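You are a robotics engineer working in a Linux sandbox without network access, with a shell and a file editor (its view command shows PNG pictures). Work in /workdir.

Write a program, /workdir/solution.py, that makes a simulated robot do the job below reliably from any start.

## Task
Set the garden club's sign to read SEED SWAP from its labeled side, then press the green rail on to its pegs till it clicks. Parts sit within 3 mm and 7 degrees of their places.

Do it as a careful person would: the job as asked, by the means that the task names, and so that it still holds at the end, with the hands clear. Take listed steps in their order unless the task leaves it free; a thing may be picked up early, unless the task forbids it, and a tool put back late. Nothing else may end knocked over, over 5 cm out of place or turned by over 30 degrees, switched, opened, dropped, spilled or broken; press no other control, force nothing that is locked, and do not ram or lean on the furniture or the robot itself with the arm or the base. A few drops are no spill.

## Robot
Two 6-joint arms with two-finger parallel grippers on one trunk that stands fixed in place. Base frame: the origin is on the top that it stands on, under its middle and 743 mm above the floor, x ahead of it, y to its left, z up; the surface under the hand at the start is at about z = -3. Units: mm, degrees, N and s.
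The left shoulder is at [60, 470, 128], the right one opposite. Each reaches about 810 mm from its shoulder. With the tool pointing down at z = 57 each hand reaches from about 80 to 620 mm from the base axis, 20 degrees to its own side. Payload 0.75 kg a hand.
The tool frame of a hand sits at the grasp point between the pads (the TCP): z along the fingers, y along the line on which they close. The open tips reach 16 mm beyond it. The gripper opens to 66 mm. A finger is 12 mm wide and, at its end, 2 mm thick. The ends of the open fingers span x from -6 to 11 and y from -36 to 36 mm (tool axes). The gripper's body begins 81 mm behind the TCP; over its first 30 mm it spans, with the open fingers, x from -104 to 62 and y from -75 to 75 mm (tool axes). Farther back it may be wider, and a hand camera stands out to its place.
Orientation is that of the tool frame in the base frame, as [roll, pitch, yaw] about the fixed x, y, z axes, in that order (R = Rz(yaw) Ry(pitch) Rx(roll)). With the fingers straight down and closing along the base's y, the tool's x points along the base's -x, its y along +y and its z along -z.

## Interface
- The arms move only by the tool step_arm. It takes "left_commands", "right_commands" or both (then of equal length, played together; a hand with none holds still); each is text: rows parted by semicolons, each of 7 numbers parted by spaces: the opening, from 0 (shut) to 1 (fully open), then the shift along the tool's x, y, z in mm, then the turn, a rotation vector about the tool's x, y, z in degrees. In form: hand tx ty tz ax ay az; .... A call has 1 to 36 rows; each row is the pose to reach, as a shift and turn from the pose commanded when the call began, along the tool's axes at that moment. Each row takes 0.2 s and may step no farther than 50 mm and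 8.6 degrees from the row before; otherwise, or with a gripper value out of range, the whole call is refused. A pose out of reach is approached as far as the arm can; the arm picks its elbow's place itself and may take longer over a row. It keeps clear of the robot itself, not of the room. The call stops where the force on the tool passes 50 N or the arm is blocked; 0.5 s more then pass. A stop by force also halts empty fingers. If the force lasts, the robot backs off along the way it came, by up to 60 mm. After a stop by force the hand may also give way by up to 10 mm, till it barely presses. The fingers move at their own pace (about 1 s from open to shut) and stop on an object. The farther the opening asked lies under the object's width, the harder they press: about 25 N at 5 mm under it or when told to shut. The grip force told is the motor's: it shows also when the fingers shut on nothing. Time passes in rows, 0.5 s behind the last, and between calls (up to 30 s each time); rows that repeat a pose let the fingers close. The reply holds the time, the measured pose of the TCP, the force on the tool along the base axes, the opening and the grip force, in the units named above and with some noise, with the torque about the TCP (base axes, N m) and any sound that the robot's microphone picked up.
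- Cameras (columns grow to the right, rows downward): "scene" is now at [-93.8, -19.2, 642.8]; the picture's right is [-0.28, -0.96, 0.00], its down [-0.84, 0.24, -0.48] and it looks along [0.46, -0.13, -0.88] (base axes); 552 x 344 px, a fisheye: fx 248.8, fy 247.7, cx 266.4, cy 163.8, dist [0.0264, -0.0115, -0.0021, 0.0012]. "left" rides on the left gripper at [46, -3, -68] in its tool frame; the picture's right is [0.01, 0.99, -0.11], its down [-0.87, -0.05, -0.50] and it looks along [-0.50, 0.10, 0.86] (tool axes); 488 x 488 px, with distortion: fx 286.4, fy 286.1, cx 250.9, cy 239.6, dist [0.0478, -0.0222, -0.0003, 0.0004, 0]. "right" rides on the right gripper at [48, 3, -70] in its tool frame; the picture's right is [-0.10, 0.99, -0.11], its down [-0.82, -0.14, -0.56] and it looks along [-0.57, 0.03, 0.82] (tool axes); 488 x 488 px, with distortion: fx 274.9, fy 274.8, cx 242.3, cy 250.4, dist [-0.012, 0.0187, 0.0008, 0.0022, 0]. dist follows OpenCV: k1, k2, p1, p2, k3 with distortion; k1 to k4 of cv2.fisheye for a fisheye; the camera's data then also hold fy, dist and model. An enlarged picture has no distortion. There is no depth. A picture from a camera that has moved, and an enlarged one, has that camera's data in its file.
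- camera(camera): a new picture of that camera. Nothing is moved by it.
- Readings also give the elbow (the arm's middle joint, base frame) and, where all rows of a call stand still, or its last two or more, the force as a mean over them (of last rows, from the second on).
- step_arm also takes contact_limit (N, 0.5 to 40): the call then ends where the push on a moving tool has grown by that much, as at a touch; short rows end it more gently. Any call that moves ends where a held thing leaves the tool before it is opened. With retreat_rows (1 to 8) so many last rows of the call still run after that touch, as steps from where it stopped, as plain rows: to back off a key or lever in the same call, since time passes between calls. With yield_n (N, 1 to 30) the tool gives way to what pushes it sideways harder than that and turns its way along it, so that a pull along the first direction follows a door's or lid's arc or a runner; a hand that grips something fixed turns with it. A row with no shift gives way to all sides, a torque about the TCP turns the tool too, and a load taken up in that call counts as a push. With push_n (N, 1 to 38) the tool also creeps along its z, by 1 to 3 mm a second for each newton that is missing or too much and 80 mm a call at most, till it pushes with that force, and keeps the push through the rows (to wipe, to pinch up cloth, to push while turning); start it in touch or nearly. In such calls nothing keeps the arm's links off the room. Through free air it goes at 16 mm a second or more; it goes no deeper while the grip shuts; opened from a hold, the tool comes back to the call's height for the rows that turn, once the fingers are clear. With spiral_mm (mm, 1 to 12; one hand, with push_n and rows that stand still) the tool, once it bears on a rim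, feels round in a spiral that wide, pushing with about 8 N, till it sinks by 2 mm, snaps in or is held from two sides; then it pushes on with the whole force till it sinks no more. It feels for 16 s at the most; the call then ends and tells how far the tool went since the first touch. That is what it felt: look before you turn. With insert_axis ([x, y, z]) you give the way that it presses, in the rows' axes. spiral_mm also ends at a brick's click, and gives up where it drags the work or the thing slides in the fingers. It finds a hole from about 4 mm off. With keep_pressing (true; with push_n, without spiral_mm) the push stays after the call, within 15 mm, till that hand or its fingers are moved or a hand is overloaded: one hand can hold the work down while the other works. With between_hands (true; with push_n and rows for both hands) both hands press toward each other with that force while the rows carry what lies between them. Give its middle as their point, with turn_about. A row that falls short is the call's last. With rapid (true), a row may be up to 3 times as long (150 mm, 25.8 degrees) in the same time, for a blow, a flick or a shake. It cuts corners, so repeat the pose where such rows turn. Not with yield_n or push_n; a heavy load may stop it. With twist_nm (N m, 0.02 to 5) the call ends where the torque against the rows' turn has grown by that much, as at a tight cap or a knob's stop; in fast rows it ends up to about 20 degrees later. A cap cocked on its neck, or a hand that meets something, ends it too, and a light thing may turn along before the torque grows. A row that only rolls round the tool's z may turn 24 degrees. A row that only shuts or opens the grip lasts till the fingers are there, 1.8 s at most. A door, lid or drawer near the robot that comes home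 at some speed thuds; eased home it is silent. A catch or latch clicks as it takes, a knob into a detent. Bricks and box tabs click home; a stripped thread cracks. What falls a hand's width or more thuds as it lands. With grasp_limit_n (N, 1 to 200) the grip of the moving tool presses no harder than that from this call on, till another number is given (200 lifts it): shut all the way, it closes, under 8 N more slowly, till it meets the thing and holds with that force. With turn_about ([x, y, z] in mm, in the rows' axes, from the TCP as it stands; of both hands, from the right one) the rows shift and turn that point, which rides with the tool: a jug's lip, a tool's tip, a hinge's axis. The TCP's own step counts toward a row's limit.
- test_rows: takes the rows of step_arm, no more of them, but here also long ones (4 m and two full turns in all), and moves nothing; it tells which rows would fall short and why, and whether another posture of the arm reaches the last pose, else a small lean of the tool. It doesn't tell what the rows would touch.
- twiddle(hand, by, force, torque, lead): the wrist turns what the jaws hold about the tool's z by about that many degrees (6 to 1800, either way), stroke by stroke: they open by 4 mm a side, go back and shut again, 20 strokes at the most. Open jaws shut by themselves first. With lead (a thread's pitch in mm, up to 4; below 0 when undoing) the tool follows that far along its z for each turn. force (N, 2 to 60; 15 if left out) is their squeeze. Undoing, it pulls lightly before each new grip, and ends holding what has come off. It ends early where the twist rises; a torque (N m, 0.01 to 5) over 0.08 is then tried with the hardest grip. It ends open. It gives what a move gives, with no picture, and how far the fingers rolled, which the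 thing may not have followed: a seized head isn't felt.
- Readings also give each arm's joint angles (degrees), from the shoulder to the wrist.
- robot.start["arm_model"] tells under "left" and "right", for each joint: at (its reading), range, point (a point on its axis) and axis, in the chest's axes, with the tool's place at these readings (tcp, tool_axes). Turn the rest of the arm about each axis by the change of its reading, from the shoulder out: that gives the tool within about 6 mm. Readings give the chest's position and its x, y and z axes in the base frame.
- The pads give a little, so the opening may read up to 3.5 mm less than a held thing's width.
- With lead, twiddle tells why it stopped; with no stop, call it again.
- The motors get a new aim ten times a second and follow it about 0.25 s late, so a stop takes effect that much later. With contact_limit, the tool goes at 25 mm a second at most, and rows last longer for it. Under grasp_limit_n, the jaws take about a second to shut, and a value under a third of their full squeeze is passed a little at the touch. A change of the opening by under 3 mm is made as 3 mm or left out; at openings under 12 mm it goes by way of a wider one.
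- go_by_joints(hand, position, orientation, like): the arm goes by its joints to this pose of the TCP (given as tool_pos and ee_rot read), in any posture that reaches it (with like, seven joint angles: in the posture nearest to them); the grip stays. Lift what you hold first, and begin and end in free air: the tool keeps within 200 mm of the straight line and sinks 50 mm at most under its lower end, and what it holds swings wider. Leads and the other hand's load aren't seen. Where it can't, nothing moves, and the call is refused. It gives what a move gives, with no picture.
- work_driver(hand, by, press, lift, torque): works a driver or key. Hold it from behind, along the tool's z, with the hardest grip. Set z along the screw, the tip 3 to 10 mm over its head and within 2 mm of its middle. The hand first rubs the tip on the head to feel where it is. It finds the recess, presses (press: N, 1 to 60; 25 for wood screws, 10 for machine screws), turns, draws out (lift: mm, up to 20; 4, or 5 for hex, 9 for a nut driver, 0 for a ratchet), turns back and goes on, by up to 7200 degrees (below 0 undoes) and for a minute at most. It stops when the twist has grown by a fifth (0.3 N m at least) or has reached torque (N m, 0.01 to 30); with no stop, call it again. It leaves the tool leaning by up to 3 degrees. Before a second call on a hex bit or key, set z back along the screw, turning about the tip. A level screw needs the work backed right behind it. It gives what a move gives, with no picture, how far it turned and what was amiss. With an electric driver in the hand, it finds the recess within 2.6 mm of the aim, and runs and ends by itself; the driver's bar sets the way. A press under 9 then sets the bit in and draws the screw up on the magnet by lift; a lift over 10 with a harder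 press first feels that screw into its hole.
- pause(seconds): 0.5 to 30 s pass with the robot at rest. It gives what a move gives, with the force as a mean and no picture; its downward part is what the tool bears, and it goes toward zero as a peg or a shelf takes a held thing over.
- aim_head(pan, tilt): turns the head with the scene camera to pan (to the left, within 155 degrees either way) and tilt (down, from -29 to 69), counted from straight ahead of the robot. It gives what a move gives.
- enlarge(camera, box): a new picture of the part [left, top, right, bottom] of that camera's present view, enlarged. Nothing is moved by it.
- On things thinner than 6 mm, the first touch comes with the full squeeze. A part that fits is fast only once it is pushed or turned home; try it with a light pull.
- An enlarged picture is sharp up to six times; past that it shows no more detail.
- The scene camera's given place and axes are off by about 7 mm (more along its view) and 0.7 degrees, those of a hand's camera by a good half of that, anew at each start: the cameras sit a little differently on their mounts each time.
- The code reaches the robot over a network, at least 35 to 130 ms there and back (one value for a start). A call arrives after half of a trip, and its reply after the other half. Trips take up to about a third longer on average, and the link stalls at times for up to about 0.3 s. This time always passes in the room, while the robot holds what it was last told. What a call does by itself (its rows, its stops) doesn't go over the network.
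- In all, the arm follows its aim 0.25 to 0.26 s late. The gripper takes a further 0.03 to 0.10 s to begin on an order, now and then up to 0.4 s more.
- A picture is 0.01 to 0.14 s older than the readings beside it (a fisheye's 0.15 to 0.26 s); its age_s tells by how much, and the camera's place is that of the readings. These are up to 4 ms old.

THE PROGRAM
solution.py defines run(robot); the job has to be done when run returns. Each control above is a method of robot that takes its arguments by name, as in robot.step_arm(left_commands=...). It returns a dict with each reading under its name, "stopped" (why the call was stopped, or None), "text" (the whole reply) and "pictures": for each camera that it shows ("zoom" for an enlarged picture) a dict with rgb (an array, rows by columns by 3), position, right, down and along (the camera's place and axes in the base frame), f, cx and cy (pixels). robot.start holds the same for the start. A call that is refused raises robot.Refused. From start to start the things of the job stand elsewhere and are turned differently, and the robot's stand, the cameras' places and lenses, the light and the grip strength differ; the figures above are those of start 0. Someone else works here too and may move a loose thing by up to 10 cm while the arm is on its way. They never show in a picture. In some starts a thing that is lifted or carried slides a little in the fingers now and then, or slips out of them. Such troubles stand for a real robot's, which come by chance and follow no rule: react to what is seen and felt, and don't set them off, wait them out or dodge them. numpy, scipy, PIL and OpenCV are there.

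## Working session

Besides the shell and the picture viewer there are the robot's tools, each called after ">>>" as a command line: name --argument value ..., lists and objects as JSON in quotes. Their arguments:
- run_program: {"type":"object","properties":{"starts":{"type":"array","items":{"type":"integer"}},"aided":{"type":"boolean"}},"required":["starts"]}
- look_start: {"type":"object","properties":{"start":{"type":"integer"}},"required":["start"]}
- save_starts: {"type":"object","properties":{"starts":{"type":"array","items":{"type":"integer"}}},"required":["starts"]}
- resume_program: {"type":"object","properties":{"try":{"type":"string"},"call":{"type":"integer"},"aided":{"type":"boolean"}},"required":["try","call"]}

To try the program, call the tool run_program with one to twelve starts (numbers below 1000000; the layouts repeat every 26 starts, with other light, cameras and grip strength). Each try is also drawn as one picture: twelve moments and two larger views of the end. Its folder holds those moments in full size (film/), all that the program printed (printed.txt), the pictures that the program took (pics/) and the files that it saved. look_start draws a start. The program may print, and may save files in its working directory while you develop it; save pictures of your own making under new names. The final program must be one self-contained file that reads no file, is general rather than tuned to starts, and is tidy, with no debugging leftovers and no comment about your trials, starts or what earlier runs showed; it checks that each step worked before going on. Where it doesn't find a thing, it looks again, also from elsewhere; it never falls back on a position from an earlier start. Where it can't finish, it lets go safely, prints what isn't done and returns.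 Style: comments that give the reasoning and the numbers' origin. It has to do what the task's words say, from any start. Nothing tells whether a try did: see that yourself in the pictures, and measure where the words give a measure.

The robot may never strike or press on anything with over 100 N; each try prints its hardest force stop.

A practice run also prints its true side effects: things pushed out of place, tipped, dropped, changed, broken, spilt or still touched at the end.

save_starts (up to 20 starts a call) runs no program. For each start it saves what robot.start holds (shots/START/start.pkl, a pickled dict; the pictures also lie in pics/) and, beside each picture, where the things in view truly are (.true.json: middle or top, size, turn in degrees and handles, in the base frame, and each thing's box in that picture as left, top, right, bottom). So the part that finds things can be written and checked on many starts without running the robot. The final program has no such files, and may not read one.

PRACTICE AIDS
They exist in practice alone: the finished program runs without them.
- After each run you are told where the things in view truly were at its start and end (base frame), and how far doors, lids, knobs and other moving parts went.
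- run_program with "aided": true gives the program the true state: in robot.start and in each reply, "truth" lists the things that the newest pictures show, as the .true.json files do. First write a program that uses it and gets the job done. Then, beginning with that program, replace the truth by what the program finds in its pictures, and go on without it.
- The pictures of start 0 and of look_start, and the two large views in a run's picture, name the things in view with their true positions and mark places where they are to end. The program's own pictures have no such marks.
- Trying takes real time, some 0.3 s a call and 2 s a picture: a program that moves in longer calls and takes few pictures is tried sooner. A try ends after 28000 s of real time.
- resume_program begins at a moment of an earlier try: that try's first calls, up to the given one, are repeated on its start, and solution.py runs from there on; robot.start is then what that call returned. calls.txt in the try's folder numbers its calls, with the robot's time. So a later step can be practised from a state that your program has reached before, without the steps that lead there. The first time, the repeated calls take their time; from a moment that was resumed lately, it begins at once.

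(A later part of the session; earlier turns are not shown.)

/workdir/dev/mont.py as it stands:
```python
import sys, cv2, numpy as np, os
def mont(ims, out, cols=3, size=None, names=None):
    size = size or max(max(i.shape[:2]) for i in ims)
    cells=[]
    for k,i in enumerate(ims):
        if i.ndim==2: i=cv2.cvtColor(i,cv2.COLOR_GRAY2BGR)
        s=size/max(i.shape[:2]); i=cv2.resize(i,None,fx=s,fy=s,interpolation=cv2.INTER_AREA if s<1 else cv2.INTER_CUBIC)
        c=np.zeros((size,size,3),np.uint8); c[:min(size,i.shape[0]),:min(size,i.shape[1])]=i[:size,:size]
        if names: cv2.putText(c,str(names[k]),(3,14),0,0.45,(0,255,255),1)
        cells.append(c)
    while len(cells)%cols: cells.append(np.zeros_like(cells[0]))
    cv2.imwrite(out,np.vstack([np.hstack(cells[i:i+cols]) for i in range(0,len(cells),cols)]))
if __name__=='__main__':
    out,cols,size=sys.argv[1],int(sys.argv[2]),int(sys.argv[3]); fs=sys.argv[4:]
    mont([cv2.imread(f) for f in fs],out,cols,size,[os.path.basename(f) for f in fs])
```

```bash
cd /workdir/runs && for s in 6 7 10 11; do echo "== $s"; grep -E "\] (press|final rail|tip|rail grip)|heard|STOP|Trying" -A0 014_start$s/printed.txt | cut -c1-170 | head -32; done
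```

```text
== 6
[319] rail grip right 0 1 24
--
[373] rail grip right 0 1 0
--
[378] tip [-1.44 0.48 23.48]
[379] press 6 [2.8 10 3.8] [1.38 2.21 2.3 0.07 -0.04 0.1]
[380] press 9 [1.7 8 4.8] [1.42 2.4 0.75 0.16 -0.06 0.1]
[381] press 12 [2.4 12.3 9.5] [1.45 2.59 0.09 0.36 -0.11 0.1]
[382] press 15 [3.2 10.9 10.5] [1.39 2.3 0.53 0.75 -0.21 0.1]
[383] press 18 [1.5 7.1 12.3] [1.52 2.93 0.04 0.94 -0.26 0.1]
[384] press 21 [2.4 7.4 15] [1.2 3.08 0.13 1.35 -0.26 0.09]
[385] press 24 [1.5 6.1 17.1] [1.15 2.87 0.72 1.64 -0.33 0.09]
[386] press 27 [1.1 4.8 18.2] [1.2 3.1 0.6 1.84 -0.38 0.09]
[387] press 30 [1.5 3.4 19.8] [1.4 4.06 0.14 2.13 -0.45 0.09]
[388] press 33 [1.9 3.8 23.6] [1.56 4.86 0.82 2.71 -0.6 0.19]
[389] press 36 [0.4 3.3 26.8] [1.6 5.08 -0.19 2.81 -0.62 0.19]
  [390] >> heard: snap
[390] press 39 [0.8 2.4 26.7] [1.72 5.64 -0.28 3.1 -0.69 0.19]
[397] final rail [[-0.53 0.46 -2.16] [-0.54 -0.38 0.29]] (np.float64(0.9672533126064108), np.float64(76.41301169590619))
== 7
Trying to set the tiles: a tile doesn't go into its slot
--
[682] rail grip right 0 1 0
--
[722] rail grip right 0 1 0
--
[727] tip [-0.39 -0.39 25.04]
[728] press 6 [0.5 5 10.6] [-0.01 2.85 7.29 0.48 -0.26 -0]
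[729] press 9 [0.7 2.6 14.1] [-0 2.88 7 0.68 -0.29 -0]
[730] press 12 [0.9 -0.2 18.2] [-0.03 2.78 6.92 0.98 -0.34 -0]
[731] press 15 [-0.4 -4.2 23] [0.01 3.01 6.83 1.37 -0.4 0]
[732] press 18 [0 -4.9 25.6] [0.05 3.21 7.04 1.57 -0.43 0]
[733] press 21 [-1.8 -8.3 29] [-0.04 2.76 6.96 1.77 -0.46 0]
[734] press 24 [-0.6 -8.3 36.8] [-0.07 2.61 7.17 1.87 -0.47 0]
[735] press 27 [-1.9 -10.5 41.8] [-0.06 2.64 6.89 2.07 -0.5 0]
[736] press 30 [-2.9 -12 47.5] [0.04 3.19 7.11 2.36 -0.54 0]
[738] rail grip right 0 1 0
--
[743] tip [-143.17 0.57 29.65]
[744] press 6 [1.2 9.6 14.2] [-0.54 3.03 12.08 1.25 -0.43 -0.2]
[745] press 9 [1 2.5 12.4] [-0.4 4.07 12.5 1.65 -0.47 -0.2]
[746] press 12 [0.4 7.1 16.9] [-0.06 4.01 12.39 1.74 -0.58 -0.2]
[747] press 15 [0.2 3.8 18.6] [-0.11 3.62 11.64 1.84 -0.59 -0.29]
[748] press 18 [0.9 4.1 19.9] [-0.08 3.89 12.54 2.54 -0.66 -0.29]
[749] press 21 [-0.5 -4.5 20.5] [-0.08 3.89 12.54 2.54 -0.66 -0.29]
[750] press 24 [0.1 -6.4 22.8] [-0.08 3.89 12.54 2.54 -0.66 -0.29]
[751] press 27 [-0.6 -0.2 30.1] [0.21 3.4 11.67 2.73 -0.78 -0.38]
[752] press 30 [0.1 1 33.1] [0.24 3.67 11.87 3.12 -0.81 -0.37]
[753] press 33 [0 -2.3 37.1] [0.24 3.66 12.28 3.22 -0.82 -0.37]
[754] press 36 [-0.7 -9.9 36.3] [0.28 3.96 12.6 3.52 -0.85 -0.37]
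[755] press 39 [-1.8 -11.2 40.4] [0.28 3.96 12.6 3.52 -0.85 -0.47]
[756] press 42 [0 -5.1 47.7] [0.27 3.88 12.38 3.72 -0.87 -0.46]
== 10
[352] rail grip left 0 1 0
--
[528] rail grip left 0 1 0
--
[533] tip [-3.2 -0.36 27.23]
[534] press 6 [1.7 -3.4 3] [0.37 0.18 7.6 -1.03 -0.29 -0.11]
[535] press 9 [0 -0.2 3.6] [0.36 0.26 6.11 -1.12 -0.31 -0.11]
[536] press 12 [0.4 -1.6 3.4] [0.48 -0.31 2.5 -1.12 -0.31 -0.1]
[537] press 15 [1.2 -1.6 8.9] [0.46 -0.2 1.01 -1.22 -0.33 -0.1]
[538] press 18 [1.7 -1.1 12.1] [0.61 -0.88 1.04 -1.41 -0.38 -0.1]
[539] press 21 [-0.2 2.4 17] [0.62 -0.93 0.77 -1.61 -0.42 -0.1]
  [540] >> heard: snap
[540] press 24 [-0.2 3.8 19.5] [0.43 0.01 0.19 -1.71 -0.45 -0.1]
[547] final rail [[0.62 -0.72 1.55] [0.57 1.62 -4.72]] (np.float64(0.8822382478632476), np.float64(70.57905982905976))
Trying to press the rail home: the rail doesn't lie on both posts
--
[551] rail grip left 0 1 0
--
[556] tip [-0.19 0.2 25.42]
[557] press 6 [-1 -1.2 4.1] [0.78 -2.72 6.55 -0.54 -0.08 -0.37]
[558] press 9 [-0.3 -1.8 4.5] [0.62 -1.99 4.04 -0.54 -0.08 -0.37]
[559] press 12 [0.1 -1.4 3.8] [0.7 -2.36 1.61 -0.54 -0.07 -0.37]
[560] press 15 [0.8 -2.4 13] [0.77 -2.7 1.62 -0.63 -0.1 -0.37]
[561] press 18 [1.1 -1.5 15.2] [0.71 -2.41 1.34 -0.73 -0.12 -0.38]
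[562] press 21 [-0.4 2.4 19.7] [0.65 -2.17 0.78 -1.03 -0.18 -0.38]
[563] press 24 [-0.9 5.5 24.9] [0.67 -2.28 0.96 -1.51 -0.29 -0.39]
[564] press 27 [-1.3 6.6 31] [0.61 -2 1.4 -1.71 -0.33 -0.29]
[565] press 30 [-1.8 7.4 33.2] [0.65 -2.2 1.64 -1.91 -0.37 -0.19]
[566] press 33 [-2.4 9.8 38.7] [0.59 -1.9 1.36 -2 -0.39 -0.19]
[567] press 36 [-3.2 11.6 44.6] [0.69 -2.44 1.61 -2.3 -0.45 -0.19]
[569] rail grip left 0 1 0
--
== 11
[390] rail grip right 0 1 0
--
[502] rail grip right 0 1 0
--
[507] tip [1.05 1.15 26.28]
[508] press 6 [1.1 5.8 3.3] [1.9 1.94 7.39 0.59 -0.44 0.27]
[509] press 9 [0.9 5.4 3.1] [1.65 0.98 4.85 0.49 -0.41 0.27]
[510] press 12 [1.2 1.5 3.1] [1.68 1.14 2.84 0.69 -0.46 0.28]
[511] press 15 [1.2 4.6 5.1] [1.75 1.43 1.34 0.88 -0.5 0.28]
[512] press 18 [2.1 6.3 12.4] [1.89 2.02 1.67 1.17 -0.58 0.29]
[513] press 21 [1.5 2.6 14.5] [2 2.48 1.51 1.46 -0.65 0.29]
[514] press 24 [1.1 3.1 17.1] [2.05 2.68 1.01 1.56 -0.67 0.29]
[515] press 27 [1 3.3 18.2] [2.22 3.39 1.19 2.04 -0.79 0.29]
  [516] >> heard: snap
[516] press 30 [1.2 1.1 21.6] [2.51 3.21 0.85 2.31 -0.96 0.32]
[523] final rail [[-0.81 1.93 -5.53] [-0.89 -0.9 1.65]] (np.float64(0.9116071428571428), np.float64(72.9285714285714))
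Trying to press the rail home: the rail doesn't lie on both posts
--
[527] rail grip right 0 1 0
--
[532] tip [-0.36 -0.24 22.04]
[533] press 6 [1.6 4.3 2.7] [0.21 2.72 4.13 0.44 -0.11 0.02]
[534] press 9 [1.6 4.4 3.8] [0.27 3.01 2.61 0.64 -0.15 0.03]
[535] press 12 [0 4.9 6.4] [0.28 3.09 1.6 0.74 -0.17 0.04]
[536] press 15 [1.2 6.8 12.4] [0.44 3.77 1.61 0.93 -0.22 0.04]
[537] press 18 [1 5.2 14.9] [0.49 4.03 1.24 1.32 -0.31 0.05]
[538] press 21 [0.9 3.2 16.9] [0.49 4.08 1.38 1.61 -0.38 0.06]
[539] press 24 [1 2.3 19.6] [0.47 4.04 1.85 2 -0.47 0.07]
[540] press 27 [-0.5 0.4 22.9] [0.57 4.5 1.69 2.29 -0.54 0.07]
[541] press 30 [-0.2 0.5 25.9] [0.77 5.39 1.22 2.59 -0.61 0.08]
[542] press 33 [0.1 0.8 32] [0.96 6.24 1.91 3.07 -0.72 0.08]
[543] press 36 [0.4 0.6 33.3] [1.92 6.71 1.94 3.26 -0.77 -0.01]
```

```bash
cd /workdir/runs && sed -n '/rail grip/,$p' 014_start7/printed.txt | head -40 | cut -c1-220; ls 014_start7 | grep -v fit_; cat ../dev/t11.py; python3 ../dev/t11.py 014_start7 "top rail" 690 760 2>&1 | tail -20
```

```text
[682] rail grip right 0 1 0
[686] look r [1.5 2.2 3.1 -0.3 0 -0] 1.00 20 x1
[688] look r [0.2 -5.1 1.1 -0.2 1.3 -0] 0.96 20 x1
[688] pick off [0 0.09 -37.69] [1.18 0.44 -0.1]
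[690] look r [-0.4 0 -2.2 1 -0.1 0.1] 0.97 9 x1
[690] pick off [0 -1.02 -0.51] [0.08 -1.01 -0.37]
[695] look r [-0.8 1.5 0 -0.9 -0.3 -0.1] 0.88 6 x1 [0 0.3 0.1 -0.9 -0.1 -0.1] 0.96 9
[698] rail [3.92 -0.88 44.01 0 -0.53 -0.34] [[3.9, 0.3, 42.2], [3.9, -2.0, 45.8]] inhand [0.53 -0.36 20.92] 0.92 81 0.93 54 [2.1 6.6 -1]
[702] rail [-0.63 -0.66 22.23 -0.1 -0.25 0.04] [[-0.6, -0.8, 21.4], [-0.6, -0.5, 23.1]] inhand [1.89 -0.43 21.01] 0.92 80 0.91 56 [0.4 3.4 1.1]
[706] rail [-1.5 -0.45 9 -0.04 -0.93 0.12] [[-1.5, -0.8, 5.8], [-1.5, -0.1, 12.2]] inhand [2.97 -0.51 20.98] 0.90 79 0.89 51 [-0.4 -4.6 -1.6]
[710] rail [-0.11 0.07 9.08 0.08 -0.9 0.02] [[-0.1, -0.0, 6.0], [-0.1, 0.1, 12.1]] inhand [3.21 -0.53 20.94] 0.93 80 0.92 53 [-1 -4.3 -3.5]
[714] rail [-1.26 -0.23 6.39 0.04 -0.2 0.02] [[-1.3, -0.3, 5.7], [-1.3, -0.1, 7.1]] inhand [3.35 -0.53 20.97] 0.90 78 0.98 54 [-1 -1.6 -0.7]
[718] rail [-1.3 -0.26 5 -0.03 0.09 -0.09] [[-1.3, 0.0, 5.3], [-1.3, -0.6, 4.7]] inhand [3.56 -0.55 21.01] 0.89 77 0.94 57 [-2.1 -5.9 -2.9]
[722] rail grip right 0 1 0
[725] look r [1 -2.7 0.4 1 0.2 0.1] 0.98 19 x1
[727] look r [-0.9 0.6 -0.3 -0.2 -0.1 0.2] 0.88 17 x1
[727] tip [-0.39 -0.39 25.04]
[728] press 6 [0.5 5 10.6] [-0.01 2.85 7.29 0.48 -0.26 -0]
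[729] press 9 [0.7 2.6 14.1] [-0 2.88 7 0.68 -0.29 -0]
[730] press 12 [0.9 -0.2 18.2] [-0.03 2.78 6.92 0.98 -0.34 -0]
[731] press 15 [-0.4 -4.2 23] [0.01 3.01 6.83 1.37 -0.4 0]
[732] press 18 [0 -4.9 25.6] [0.05 3.21 7.04 1.57 -0.43 0]
[733] press 21 [-1.8 -8.3 29] [-0.04 2.76 6.96 1.77 -0.46 0]
[734] press 24 [-0.6 -8.3 36.8] [-0.07 2.61 7.17 1.87 -0.47 0]
[735] press 27 [-1.9 -10.5 41.8] [-0.06 2.64 6.89 2.07 -0.5 0]
[736] press 30 [-2.9 -12 47.5] [0.04 3.19 7.11 2.36 -0.54 0]
[738] rail grip right 0 1 0
[741] look r [0.7 2.9 3.5 0.2 0.3 -0.2] 0.77 17 x22
[743] look r [-1 2.2 -0.8 -0 -0.2 0] 0.75 14 x3
[743] tip [-143.17 0.57 29.65]
[744] press 6 [1.2 9.6 14.2] [-0.54 3.03 12.08 1.25 -0.43 -0.2]
[745] press 9 [1 2.5 12.4] [-0.4 4.07 12.5 1.65 -0.47 -0.2]
[746] press 12 [0.4 7.1 16.9] [-0.06 4.01 12.39 1.74 -0.58 -0.2]
[747] press 15 [0.2 3.8 18.6] [-0.11 3.62 11.64 1.84 -0.59 -0.29]
[748] press 18 [0.9 4.1 19.9] [-0.08 3.89 12.54 2.54 -0.66 -0.29]
[749] press 21 [-0.5 -4.5 20.5] [-0.08 3.89 12.54 2.54 -0.66 -0.29]
[750] press 24 [0.1 -6.4 22.8] [-0.08 3.89 12.54 2.54 -0.66 -0.29]
[751] press 27 [-0.6 -0.2 30.1] [0.21 3.4 11.67 2.73 -0.78 -0.38]
[752] press 30 [0.1 1 33.1] [0.24 3.67 11.87 3.12 -0.81 -0.37]
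[753] press 33 [0 -2.3 37.1] [0.24 3.66 12.28 3.22 -0.82 -0.37]
calls.txt
film
film.png
log.pkl
pics
printed.txt
solution.py
from vt import *
import sys
calls,fits=load(sys.argv[1]); last=None
for n in sorted(k for k in calls if k>0):
    for t in calls[n][3].get('truth',[]):
        if t['name']==sys.argv[2]:
            s=str({k:t[k] for k in t if k not in('box','name','size')})
            if s!=last and int(sys.argv[3])<=n<=int(sys.argv[4]): print(n,s)
            last=s
691 {'centre': [391.0, -146.0, 3.0], 'yaw': -97.0, 'tilt': 0, 'foot_top_z': [-5.0, 12.0]}
692 {'centre': [391.0, -147.0, 44.0], 'yaw': -97.0, 'tilt': 0, 'foot_top_z': [34.0, 53.0]}
693 {'centre': [391.0, -141.0, 132.0], 'yaw': -97.0, 'tilt': 1, 'foot_top_z': [120.0, 145.0]}
694 {'centre': [141.0, -92.0, 127.0], 'yaw': -89.0, 'tilt': 0, 'foot_top_z': [118.0, 136.0]}
699 {'centre': [141.0, -88.0, 107.0], 'yaw': -88.0, 'tilt': 1, 'foot_top_z': [96.0, 117.0]}
703 {'centre': [141.0, -87.0, 94.0], 'yaw': -88.0, 'tilt': 0, 'foot_top_z': [85.0, 102.0]}
707 {'centre': [141.0, -89.0, 94.0], 'yaw': -88.0, 'tilt': 0, 'foot_top_z': [85.0, 103.0]}
711 {'centre': [141.0, -88.0, 91.0], 'yaw': -88.0, 'tilt': 1, 'foot_top_z': [80.0, 103.0]}
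715 {'centre': [141.0, -88.0, 90.0], 'yaw': -88.0, 'tilt': 1, 'foot_top_z': [77.0, 103.0]}
719 {'centre': [141.0, -88.0, 88.0], 'yaw': -88.0, 'tilt': 2, 'foot_top_z': [73.0, 103.0]}
737 {'centre': [141.0, -89.0, 88.0], 'yaw': -88.0, 'tilt': 2, 'foot_top_z': [73.0, 103.0]}
742 {'centre': [140.0, -89.0, 88.0], 'yaw': -88.0, 'tilt': 2, 'foot_top_z': [73.0, 103.0]}
743 {'centre': [141.0, -89.0, 88.0], 'yaw': -88.0, 'tilt': 2, 'foot_top_z': [73.0, 103.0]}
745 {'centre': [141.0, -88.0, 88.0], 'yaw': -88.0, 'tilt': 2, 'foot_top_z': [73.0, 103.0]}
```

```bash
cd /workdir && python3 dev/mont.py /tmp/m.png 2 700 runs/014_start10/fit_546.jpg runs/014_start10/fit_547.jpg runs/014_start11/fit_522.jpg runs/014_start11/fit_523.jpg
```

```text
(no output)
```

View /tmp/m.png

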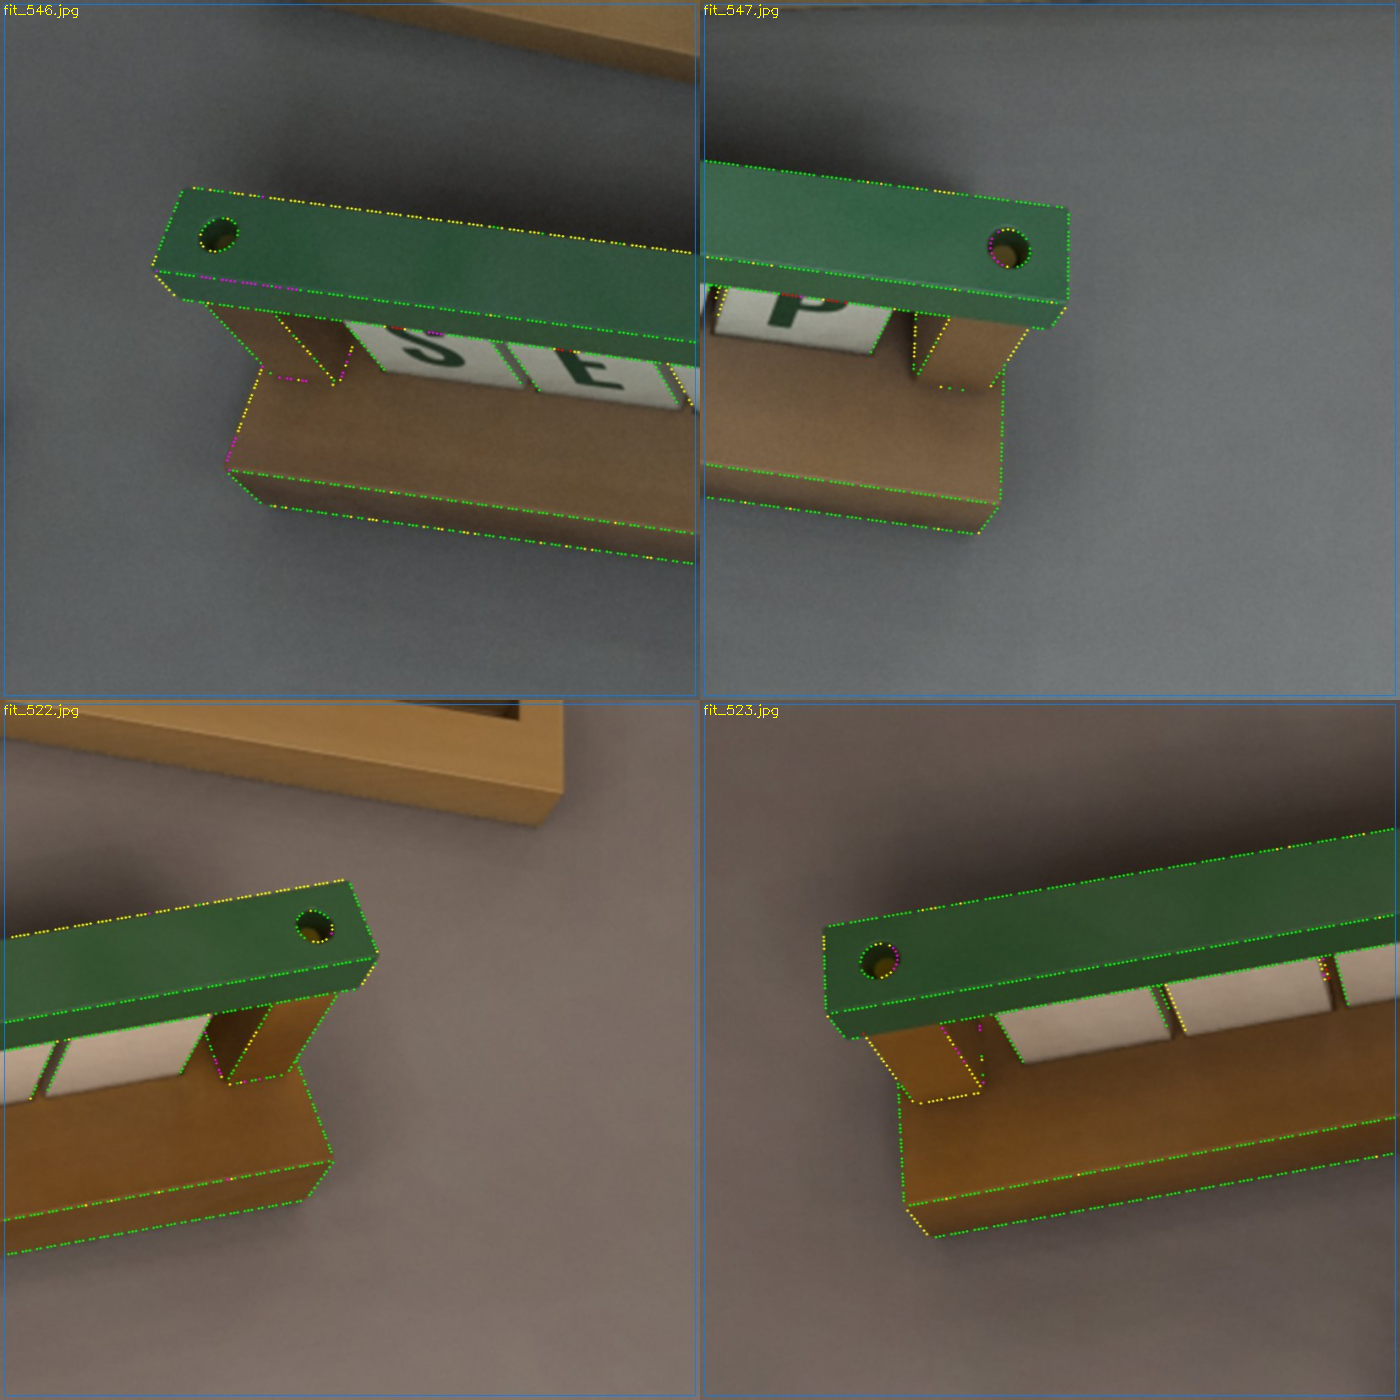

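```bash
cd /workdir && python3 dev/mont.py /tmp/m2.png 3 600 runs/014_start7/fit_704.jpg runs/014_start7/fit_705.jpg runs/014_start7/fit_706.jpg runs/014_start7/fit_716.jpg runs/014_start7/fit_717.jpg runs/014_start7/fit_718.jpg
```

```text
(no output)
```

View /tmp/m2.png

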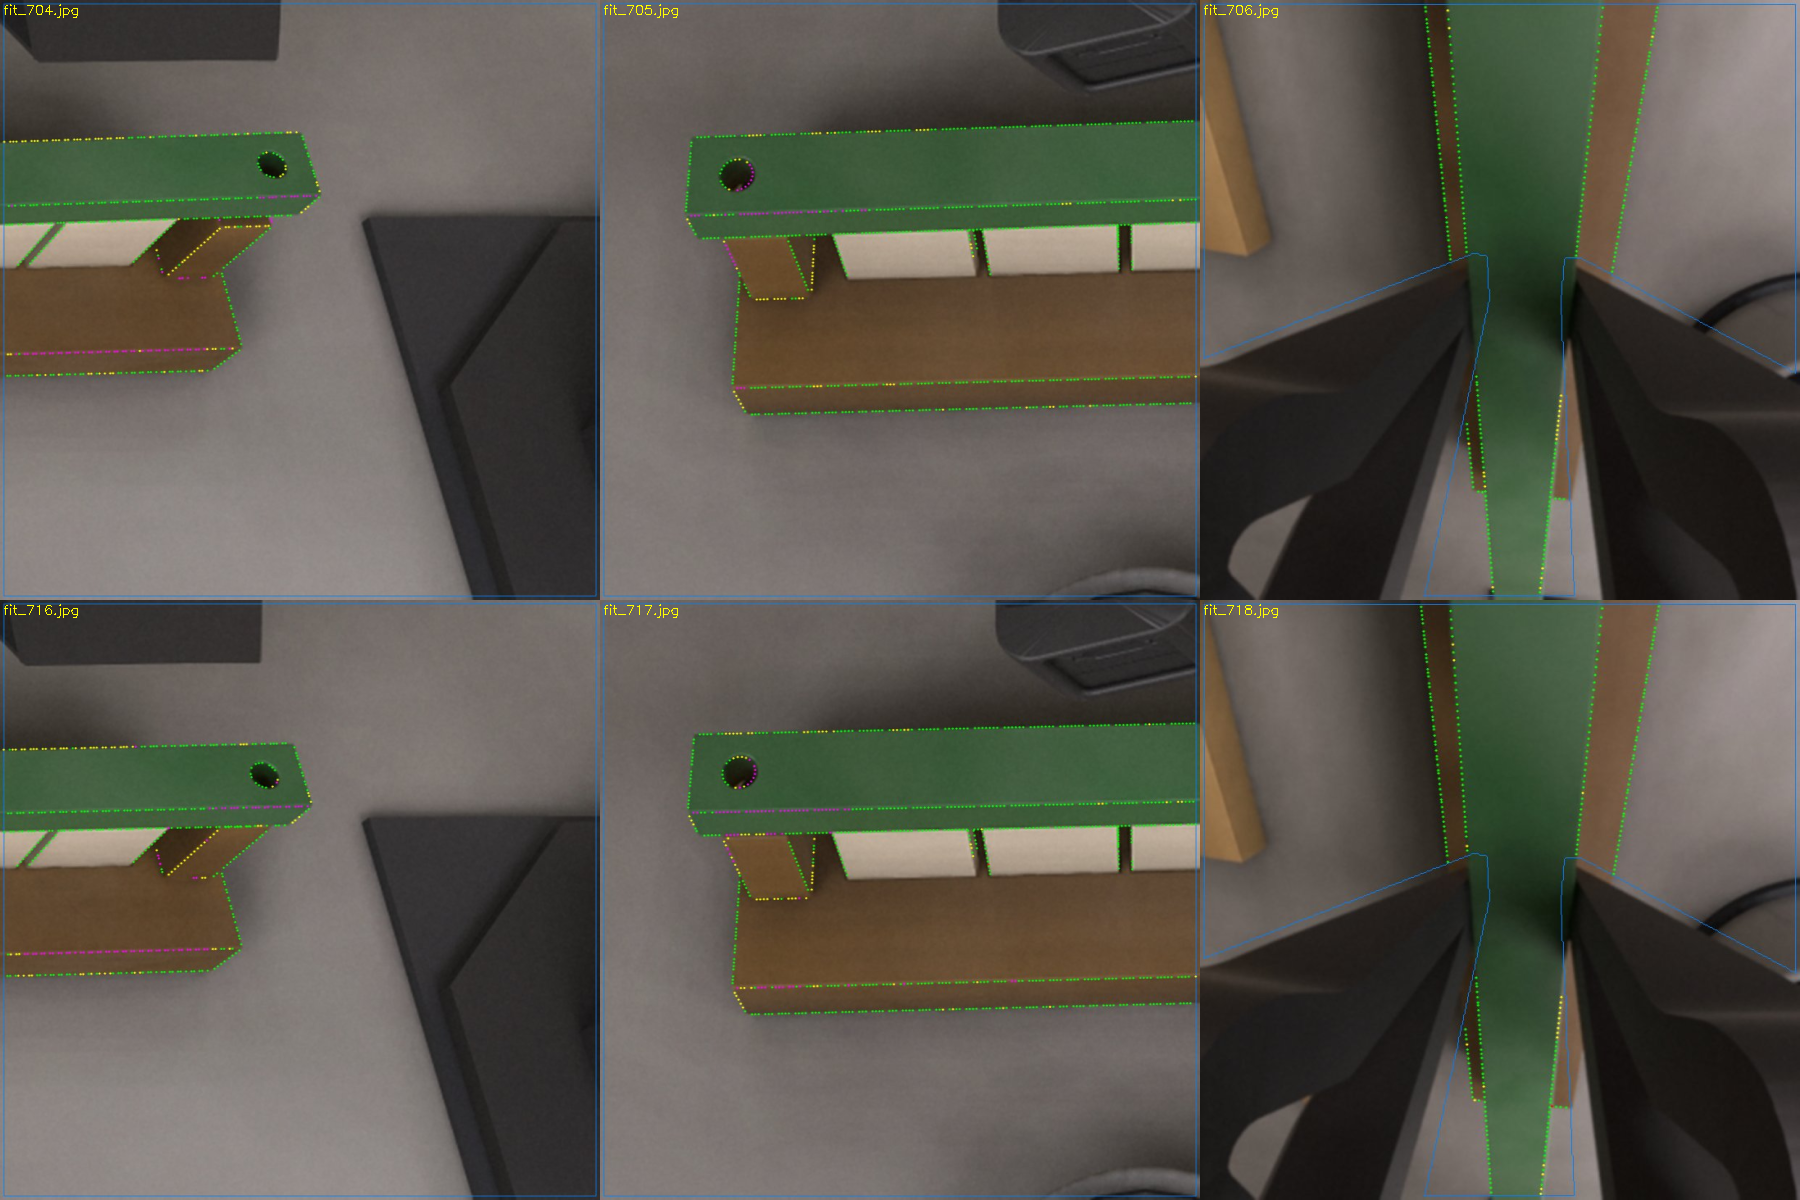

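```bash
cd /workdir && cat dev/vt.py dev/t16.py; ls runs; grep -c "\] rail \[" runs/*/printed.txt | grep -v ":0"
```

```text
import glob,pickle,json,time
exec(''.join(open(f).read() for f in sorted(glob.glob('/workdir/src/[1-8]*.py'))))
from mont import mont
Arm.calibrate=lambda self: True
def dbg(*a): pass
np.set_printoptions(precision=2,suppress=True,linewidth=200)
def undist(p):
    if 'dist' not in p: return p
    p=dict(p); K=np.array([[p['f'],0,p['cx']],[0,p['fy'],p['cy']],[0,0,1]]); K2=K.copy(); K2[1,1]=K[0,0]
    p['rgb']=cv2.undistort(p['rgb'],K,p['dist'],None,K2); del p['dist']; return p
def draw(m,z=2):
    im=cv2.resize(m.view.rgb[...,::-1].clip(0,255).astype(np.uint8),None,fx=z,fy=z,interpolation=cv2.INTER_CUBIC)
    cs,_=cv2.findContours((cv2.resize(m.view.clear,None,fx=z,fy=z)>0.5).astype(np.uint8),cv2.RETR_LIST,cv2.CHAIN_APPROX_SIMPLE); cv2.drawContours(im,cs,-1,(255,128,0),1)
    uv=m.view.project(m.points())[0]; e=m.misses()
    for p,f,o,x in zip(uv,m.found,m.outline,e):
        if not (o or f): continue
        c=((0,255,0) if abs(x)<0.6 else (0,255,255) if abs(x)<1.5 else (255,0,255)) if f else (0,0,255)
        cv2.circle(im,tuple(int(round(k)) for k in ((p+.5)*z-.5)*16),16,c,-1,cv2.LINE_AA,4)
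    return im
def tool(r,h):
    T=pose(r[h+'_tool_pos']); T[:3,:3]=Rotation.from_euler('xyz',r[h+'_ee_rot'],degrees=True).as_matrix(); return T
def true_world(th):
    s=np.mean([t['size'][0]/{'sign stand':420,'top rail':420,'letter holder':290}[t['name']] for t in th if 'tile' not in t['name']])
    z0=np.mean([t['foot_top_z'][0] for t in th if 'tile' not in t['name']]); B=[]
    for t in th:
        if 'tile' in t['name']: continue
        b=Rail() if 'rail' in t['name'] else Rack('stand' in t['name']); b.size=s; b.local=pose([*t['centre'][:2],z0],[0,0,t['yaw']]); B.append(b)
    B.sort(key=lambda b:(isinstance(b,Rail),not getattr(b,'is_stand',0),-b.local[1,3]))
    for h in B[1:3]:
        for k in range(5):
            t=Tile(s); h.take(t,k,False); B.append(t)
    return B
def load(run):
    L=pickle.load(open(f'/workdir/runs/{run}/log.pkl','rb'))
    return {e[1]:e for e in L if e[0]!='fit'},[e for e in L if e[0]=='fit']
def getpic(calls,n):
    p=dict(list(calls[n][3]['pictures'].values())[0]); p['rgb']=cv2.imdecode(p['rgb'],1); return p
def rebuild(calls,e):
    d=e[2]; fr=[]
    for f in d['frames']:
        b={'Rack':lambda:Rack(f['stand']),'Tile':lambda:Tile(1),'Rail':Rail,'Frame':Frame}[f['cls']](); b.local=f['local'].copy(); b.size=f['size']; fr.append(b)
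    for b,f in zip(fr,d['frames']):
        b.parent=None if f['parent'] is None else fr[f['parent']]
        if isinstance(b,Tile) and isinstance(b.parent,Rack):
            b.slot=int(np.argmin(abs(np.array(b.parent.slots)*b.size-b.local[0,3]))); b.turned=b.local[0,0]<0; b.parent.tiles[b.slot]=b
    views=[]
    for n,k,c in d['views']:
        v=View(getpic(calls,n),fr[k]); v.clear=np.unpackbits(c)[:v.clear.size].reshape(v.clear.shape).astype(np.float32); v.call=n; views.append(v)
    return views,fr[:d['n']],{fr[k]:v for k,v in d['free'].items()}
from vt import *
import sys
for run in sys.argv[1:]:
    run,hi=run.split(':'); calls,fits=load(run); seen={}; S=[]; M=[]
    for e in fits:
        if e[1]<=int(hi): seen.setdefault(e[1],e)
    for n,e in list(seen.items())[::-2]:
        views,B,free=rebuild(calls,e); held=[b for b in B if isinstance(b,Tile) and not isinstance(b.parent,Rack)]
        if not held: continue
        T=held[0].world; f=Fit(views,B,free); S.append((round(float(f.support(held[0])[0]),2),n)); M.append(twist(inv(T)@held[0].world))
    print(run,len(S),sorted(S)[:6],np.mean([s[0] for s in S]).round(2),np.abs(M).max(0))
002_start1
003_start0
004_start0
005_start0
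005_start3
005_start5
006_start0
007_start0
007_start5
008_start5
009_start5
010_start1
010_start2
010_start4
010_start8
011_start1
012_start1
012_start4
013_start1
013_start3
014_start10
014_start11
014_start12
014_start6
014_start7
014_start9
runs/008_start5/printed.txt:12
runs/010_start1/printed.txt:12
runs/010_start2/printed.txt:5
runs/014_start10/printed.txt:40
runs/014_start11/printed.txt:24
runs/014_start6/printed.txt:10
runs/014_start7/printed.txt:6
runs/014_start9/printed.txt:40
```

```bash
cd /workdir/runs && for s in 10 9; do echo == $s; sed -n '/rail grip/,$p' 014_start$s/printed.txt | grep -v "^  \[" | head -52 | cut -c1-150 | sed 's/inhand.*\] 0/ 0/' | awk 'NR<22 || NR>44'; done
```

```text
== 10
[352] rail grip left 0 1 0
[354] look l [-0.1 -0.3 0.4 0.2 -0.4 -0.1] 1.00 19 x1
[356] look l [-0.9 -2.4 2.3 -0.3 -0.1 -0.1] 1.00 21 x1
[356] pick off [-0 -1.69 -37.71] [-0.26 0.31 -0.1]
[358] look l [0.1 -0.1 -1.3 0.2 -0.1 0.1] 0.98 16 x1
[358] pick off [-0 1.3 2.03] [0.18 -0.41 -0.26]
[360] look l [-0.5 -0.7 0.1 0.1 -0 -0.1] 0.99 16 x1
[360] pick off [-0 -0.67 0.55] [-0.08 -0.08 -0.17]
[365] look l [3 1.7 -0.8 0.1 0.2 0.1] 1.00 12 x1 [-1.8 -0 -0.5 0.1 -0 0] 1.00 15
[368] rail [3.22 3.14 44.02 0.1 0.5 0.19] [[3.2, 2.5, 45.8], [3.2, 3.8, 42.3]]  0.91 88 0.98 63 [1.7 -10.2 0.3]
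[372] rail [0.23 0.4 23.86 0.16 0.03 0.14] [[0.2, -0.1, 24.0], [0.2, 0.9, 23.7]]  0.89 85 1.00 64 [0.6 -2 -1.8]
[376] rail [0.11 0.12 9.01 -0.5 1.63 0.17] [[0.2, -0.5, 14.7], [0.0, 0.7, 3.3]]  0.95 91 0.99 57 [-0.7 -0.2 -1.2]
[380] rail [0.6 -0.24 19.54 -0.09 -0.02 0.33] [[0.6, -1.4, 19.5], [0.6, 0.9, 19.6]]  0.91 88 0.99 62 [0 -1.2 -2.9]
[384] rail [-0.41 -0.66 19.56 -0.24 0.19 -0.19] [[-0.4, 0.0, 20.2], [-0.4, -1.3, 18.9]]  0.91 89 0.98 59 [-0.2 -1.2 -2.5]
[388] rail [-0.02 0.04 19.57 -0.15 0.13 0.1] [[-0.0, -0.3, 20.0], [-0.0, 0.4, 19.1]]  0.90 86 0.99 62 [-0.1 -1.6 -2.3]
[392] rail [-0.28 -0.49 8.92 -0.6 1.28 0.3] [[-0.2, -1.5, 13.4], [-0.3, 0.5, 4.4]]  0.97 93 0.98 55 [-0.3 1.9 -1.9]
[396] rail [-0.26 -0.42 9.46 -0.64 1.38 0.28] [[-0.2, -1.4, 14.3], [-0.3, 0.5, 4.7]]  0.96 93 0.99 56 [0.7 -2.2 -2.2]
[400] rail [-0.23 -0.02 9.46 -0.56 1.41 0.19] [[-0.2, -0.7, 14.4], [-0.3, 0.6, 4.6]]  0.95 91 0.99 56 [-0.5 1.3 -2.7]
[404] rail [-0.19 -0.12 9.39 -0.69 1.39 0.23] [[-0.1, -0.9, 14.2], [-0.2, 0.6, 4.5]]  0.96 94 1.00 56 [-1.5 5.2 -2.4]
[408] rail [-0.23 -0.38 9.41 -0.76 1.37 0.29] [[-0.2, -1.4, 14.2], [-0.3, 0.6, 4.6]]  0.97 93 0.99 56 [-1.5 8.1 -2.7]
[412] rail [-0.24 -0.23 9.48 -0.9 1.3 0.25] [[-0.2, -1.1, 14.0], [-0.3, 0.6, 4.9]]  0.97 93 0.98 55 [-0.5 3.2 -4.4]
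[508] rail [0.98 0.91 3.52 -0.77 1.37 0.25] [[1.0, 0.1, 8.3], [0.9, 1.8, -1.2]]  0.94 90 0.98 54 [-1.4 10.4 -2.5]
[512] rail [1.02 0.93 3.18 -0.72 1.31 0.27] [[1.1, 0.0, 7.7], [1.0, 1.8, -1.4]]  0.94 90 0.99 54 [-1.1 5.5 -0.7]
[516] rail [1.07 0.95 3.06 -0.77 1.34 0.29] [[1.1, -0.0, 7.7], [1.0, 1.9, -1.6]]  0.93 88 0.99 55 [-1.4 6.2 -1]
[520] rail [1.03 0.95 3.01 -0.77 1.32 0.29] [[1.1, -0.0, 7.6], [1.0, 1.9, -1.6]]  0.94 89 0.97 54 [-0.5 1.1 -0.5]
[524] rail [0.93 1.02 1.93 -0.68 1.14 0.27] [[1.0, 0.1, 5.9], [0.9, 1.9, -2.0]]  0.93 90 0.98 53 [-1.3 3.4 -1.3]
[528] rail grip left 0 1 0
[531] look l [0.4 6.7 0.5 -1 -0 -0.4] 1.00 19 x1
[533] look l [-0.1 1.2 -0.1 -0.1 -0 -0] 0.99 19 x1
== 9
[421] rail grip left 0 -1 0
[423] look l [2.9 -6.3 0.2 0.7 0.1 -0] 0.99 19 x1
[425] look l [-0 0 1.5 0 -0.1 -0.1] 0.95 20 x1
[425] pick off [-0 -0.46 -36.02] [0.11 -0.11 -0.22]
[427] look l [0.1 -0.1 -0.4 0.1 0.8 -0] 0.94 19 x1
[427] pick off [-0 -0.62 0.2] [0.7 -0.03 0.04]
[432] look l [-0.3 1.5 -1.7 -0.3 -0.5 -0] 1.00 5 x1 [-1 0.3 -1.6 -1.1 -0.3 -0] 1.00 21
[435] rail [-2.75 -1.47 42.6 0.03 -0.84 -0.61] [[-2.7, 0.6, 39.7], [-2.8, -3.6, 45.5]]  0.94 96 0.91 50 [-0.2 3.7 -2.5]
[439] rail [-1.13 0.38 20.95 0.03 -0.08 -0.16] [[-1.1, 0.9, 20.7], [-1.1, -0.2, 21.2]]  0.91 92 0.91 50 [-0.2 8.4 -4.3]
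[443] rail [-0.01 0.03 21.49 -0.07 -0.42 -0.07] [[-0.0, 0.3, 20.0], [-0.0, -0.2, 23.0]]  0.90 92 0.90 49 [0.6 -4.6 -1]
[447] rail [1.33 0.08 10.47 -0.02 -0.7 -0.03] [[1.3, 0.2, 8.0], [1.3, -0.0, 12.9]]  0.91 92 0.96 52 [-0.5 1.5 -1]
[451] rail [0.99 0.22 17 -0.01 -1.63 -0.15] [[1.1, 0.7, 11.3], [0.9, -0.3, 22.7]]  0.90 90 0.92 51 [0 -3.9 -2.4]
[455] rail [0.2 0.15 22.85 -0.04 -0.21 0.21] [[0.2, -0.6, 22.1], [0.2, 0.9, 23.6]]  0.89 90 0.91 52 [-2.7 12.5 -4.3]
[459] rail [0.97 0.17 10.42 0.11 -0.83 0.2] [[1.0, -0.5, 7.5], [0.9, 0.9, 13.3]]  0.91 86 0.96 51 [-1.1 8.2 -2.6]
[463] rail [-0.13 0.18 18.92 -0.07 -0.13 0.11] [[-0.1, -0.2, 18.5], [-0.1, 0.6, 19.4]]  0.90 86 0.92 53 [-0.4 1.7 -2.1]
[467] rail [1.43 0.15 10.44 0.14 -0.91 0.14] [[1.5, -0.3, 7.3], [1.4, 0.6, 13.6]]  0.90 81 0.95 50 [0.7 -2.8 1.8]
[471] rail [-0.16 0.17 18.67 -0.05 -0.18 0.06] [[-0.2, -0.0, 18.1], [-0.2, 0.4, 19.3]]  0.90 81 0.92 53 [-0.6 1.2 -2.5]
[475] rail [1.79 0.18 10.36 0.18 -0.87 0.14] [[1.8, -0.3, 7.3], [1.8, 0.7, 13.4]]  0.90 82 0.94 50 [-0.1 2.5 -1.1]
[479] rail [-0.92 -0.2 18.5 -0.35 0.23 0.07] [[-0.9, -0.5, 19.3], [-0.9, 0.1, 17.7]]  0.89 81 0.94 54 [-1.7 9.4 -5]
[483] rail [0.43 -0.14 10.48 -0.15 -0.82 0.05] [[0.5, -0.3, 7.6], [0.4, 0.0, 13.3]]  0.88 79 0.95 52 [0.5 -2.6 0.5]
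[487] rail [0.1 -0.22 19.68 -0.47 0.05 0] [[0.1, -0.2, 19.9], [0.1, -0.2, 19.5]]  0.87 79 0.95 55 [-1.6 2.7 -2.1]
[583] rail [-0.79 -0.41 9.93 0.17 0.69 0.01] [[-0.8, -0.4, 12.3], [-0.8, -0.4, 7.5]]  0.84 75 0.99 53 [0.7 -1 1.4]
[587] rail [-0.79 -0.46 4.7 0.22 0.96 0.1] [[-0.8, -0.8, 8.0], [-0.8, -0.1, 1.4]]  0.84 74 1.00 53 [-1.9 13.7 -4.4]
[591] rail [-0.92 -0.42 4.29 0.17 0.69 0.03] [[-0.9, -0.5, 6.7], [-0.9, -0.3, 1.9]]  0.82 73 0.98 53 [2.2 -19.2 9]
Trying to put the rail on: a place is out of the left arm's reach
Trying to put the rail on: a place is out of the left arm's reach
Trying to put the rail on: a place is out of the left arm's reach
Trying to put the rail on: a place is out of the left arm's reach
Trying to put the rail on: a place is out of the left arm's reach
```

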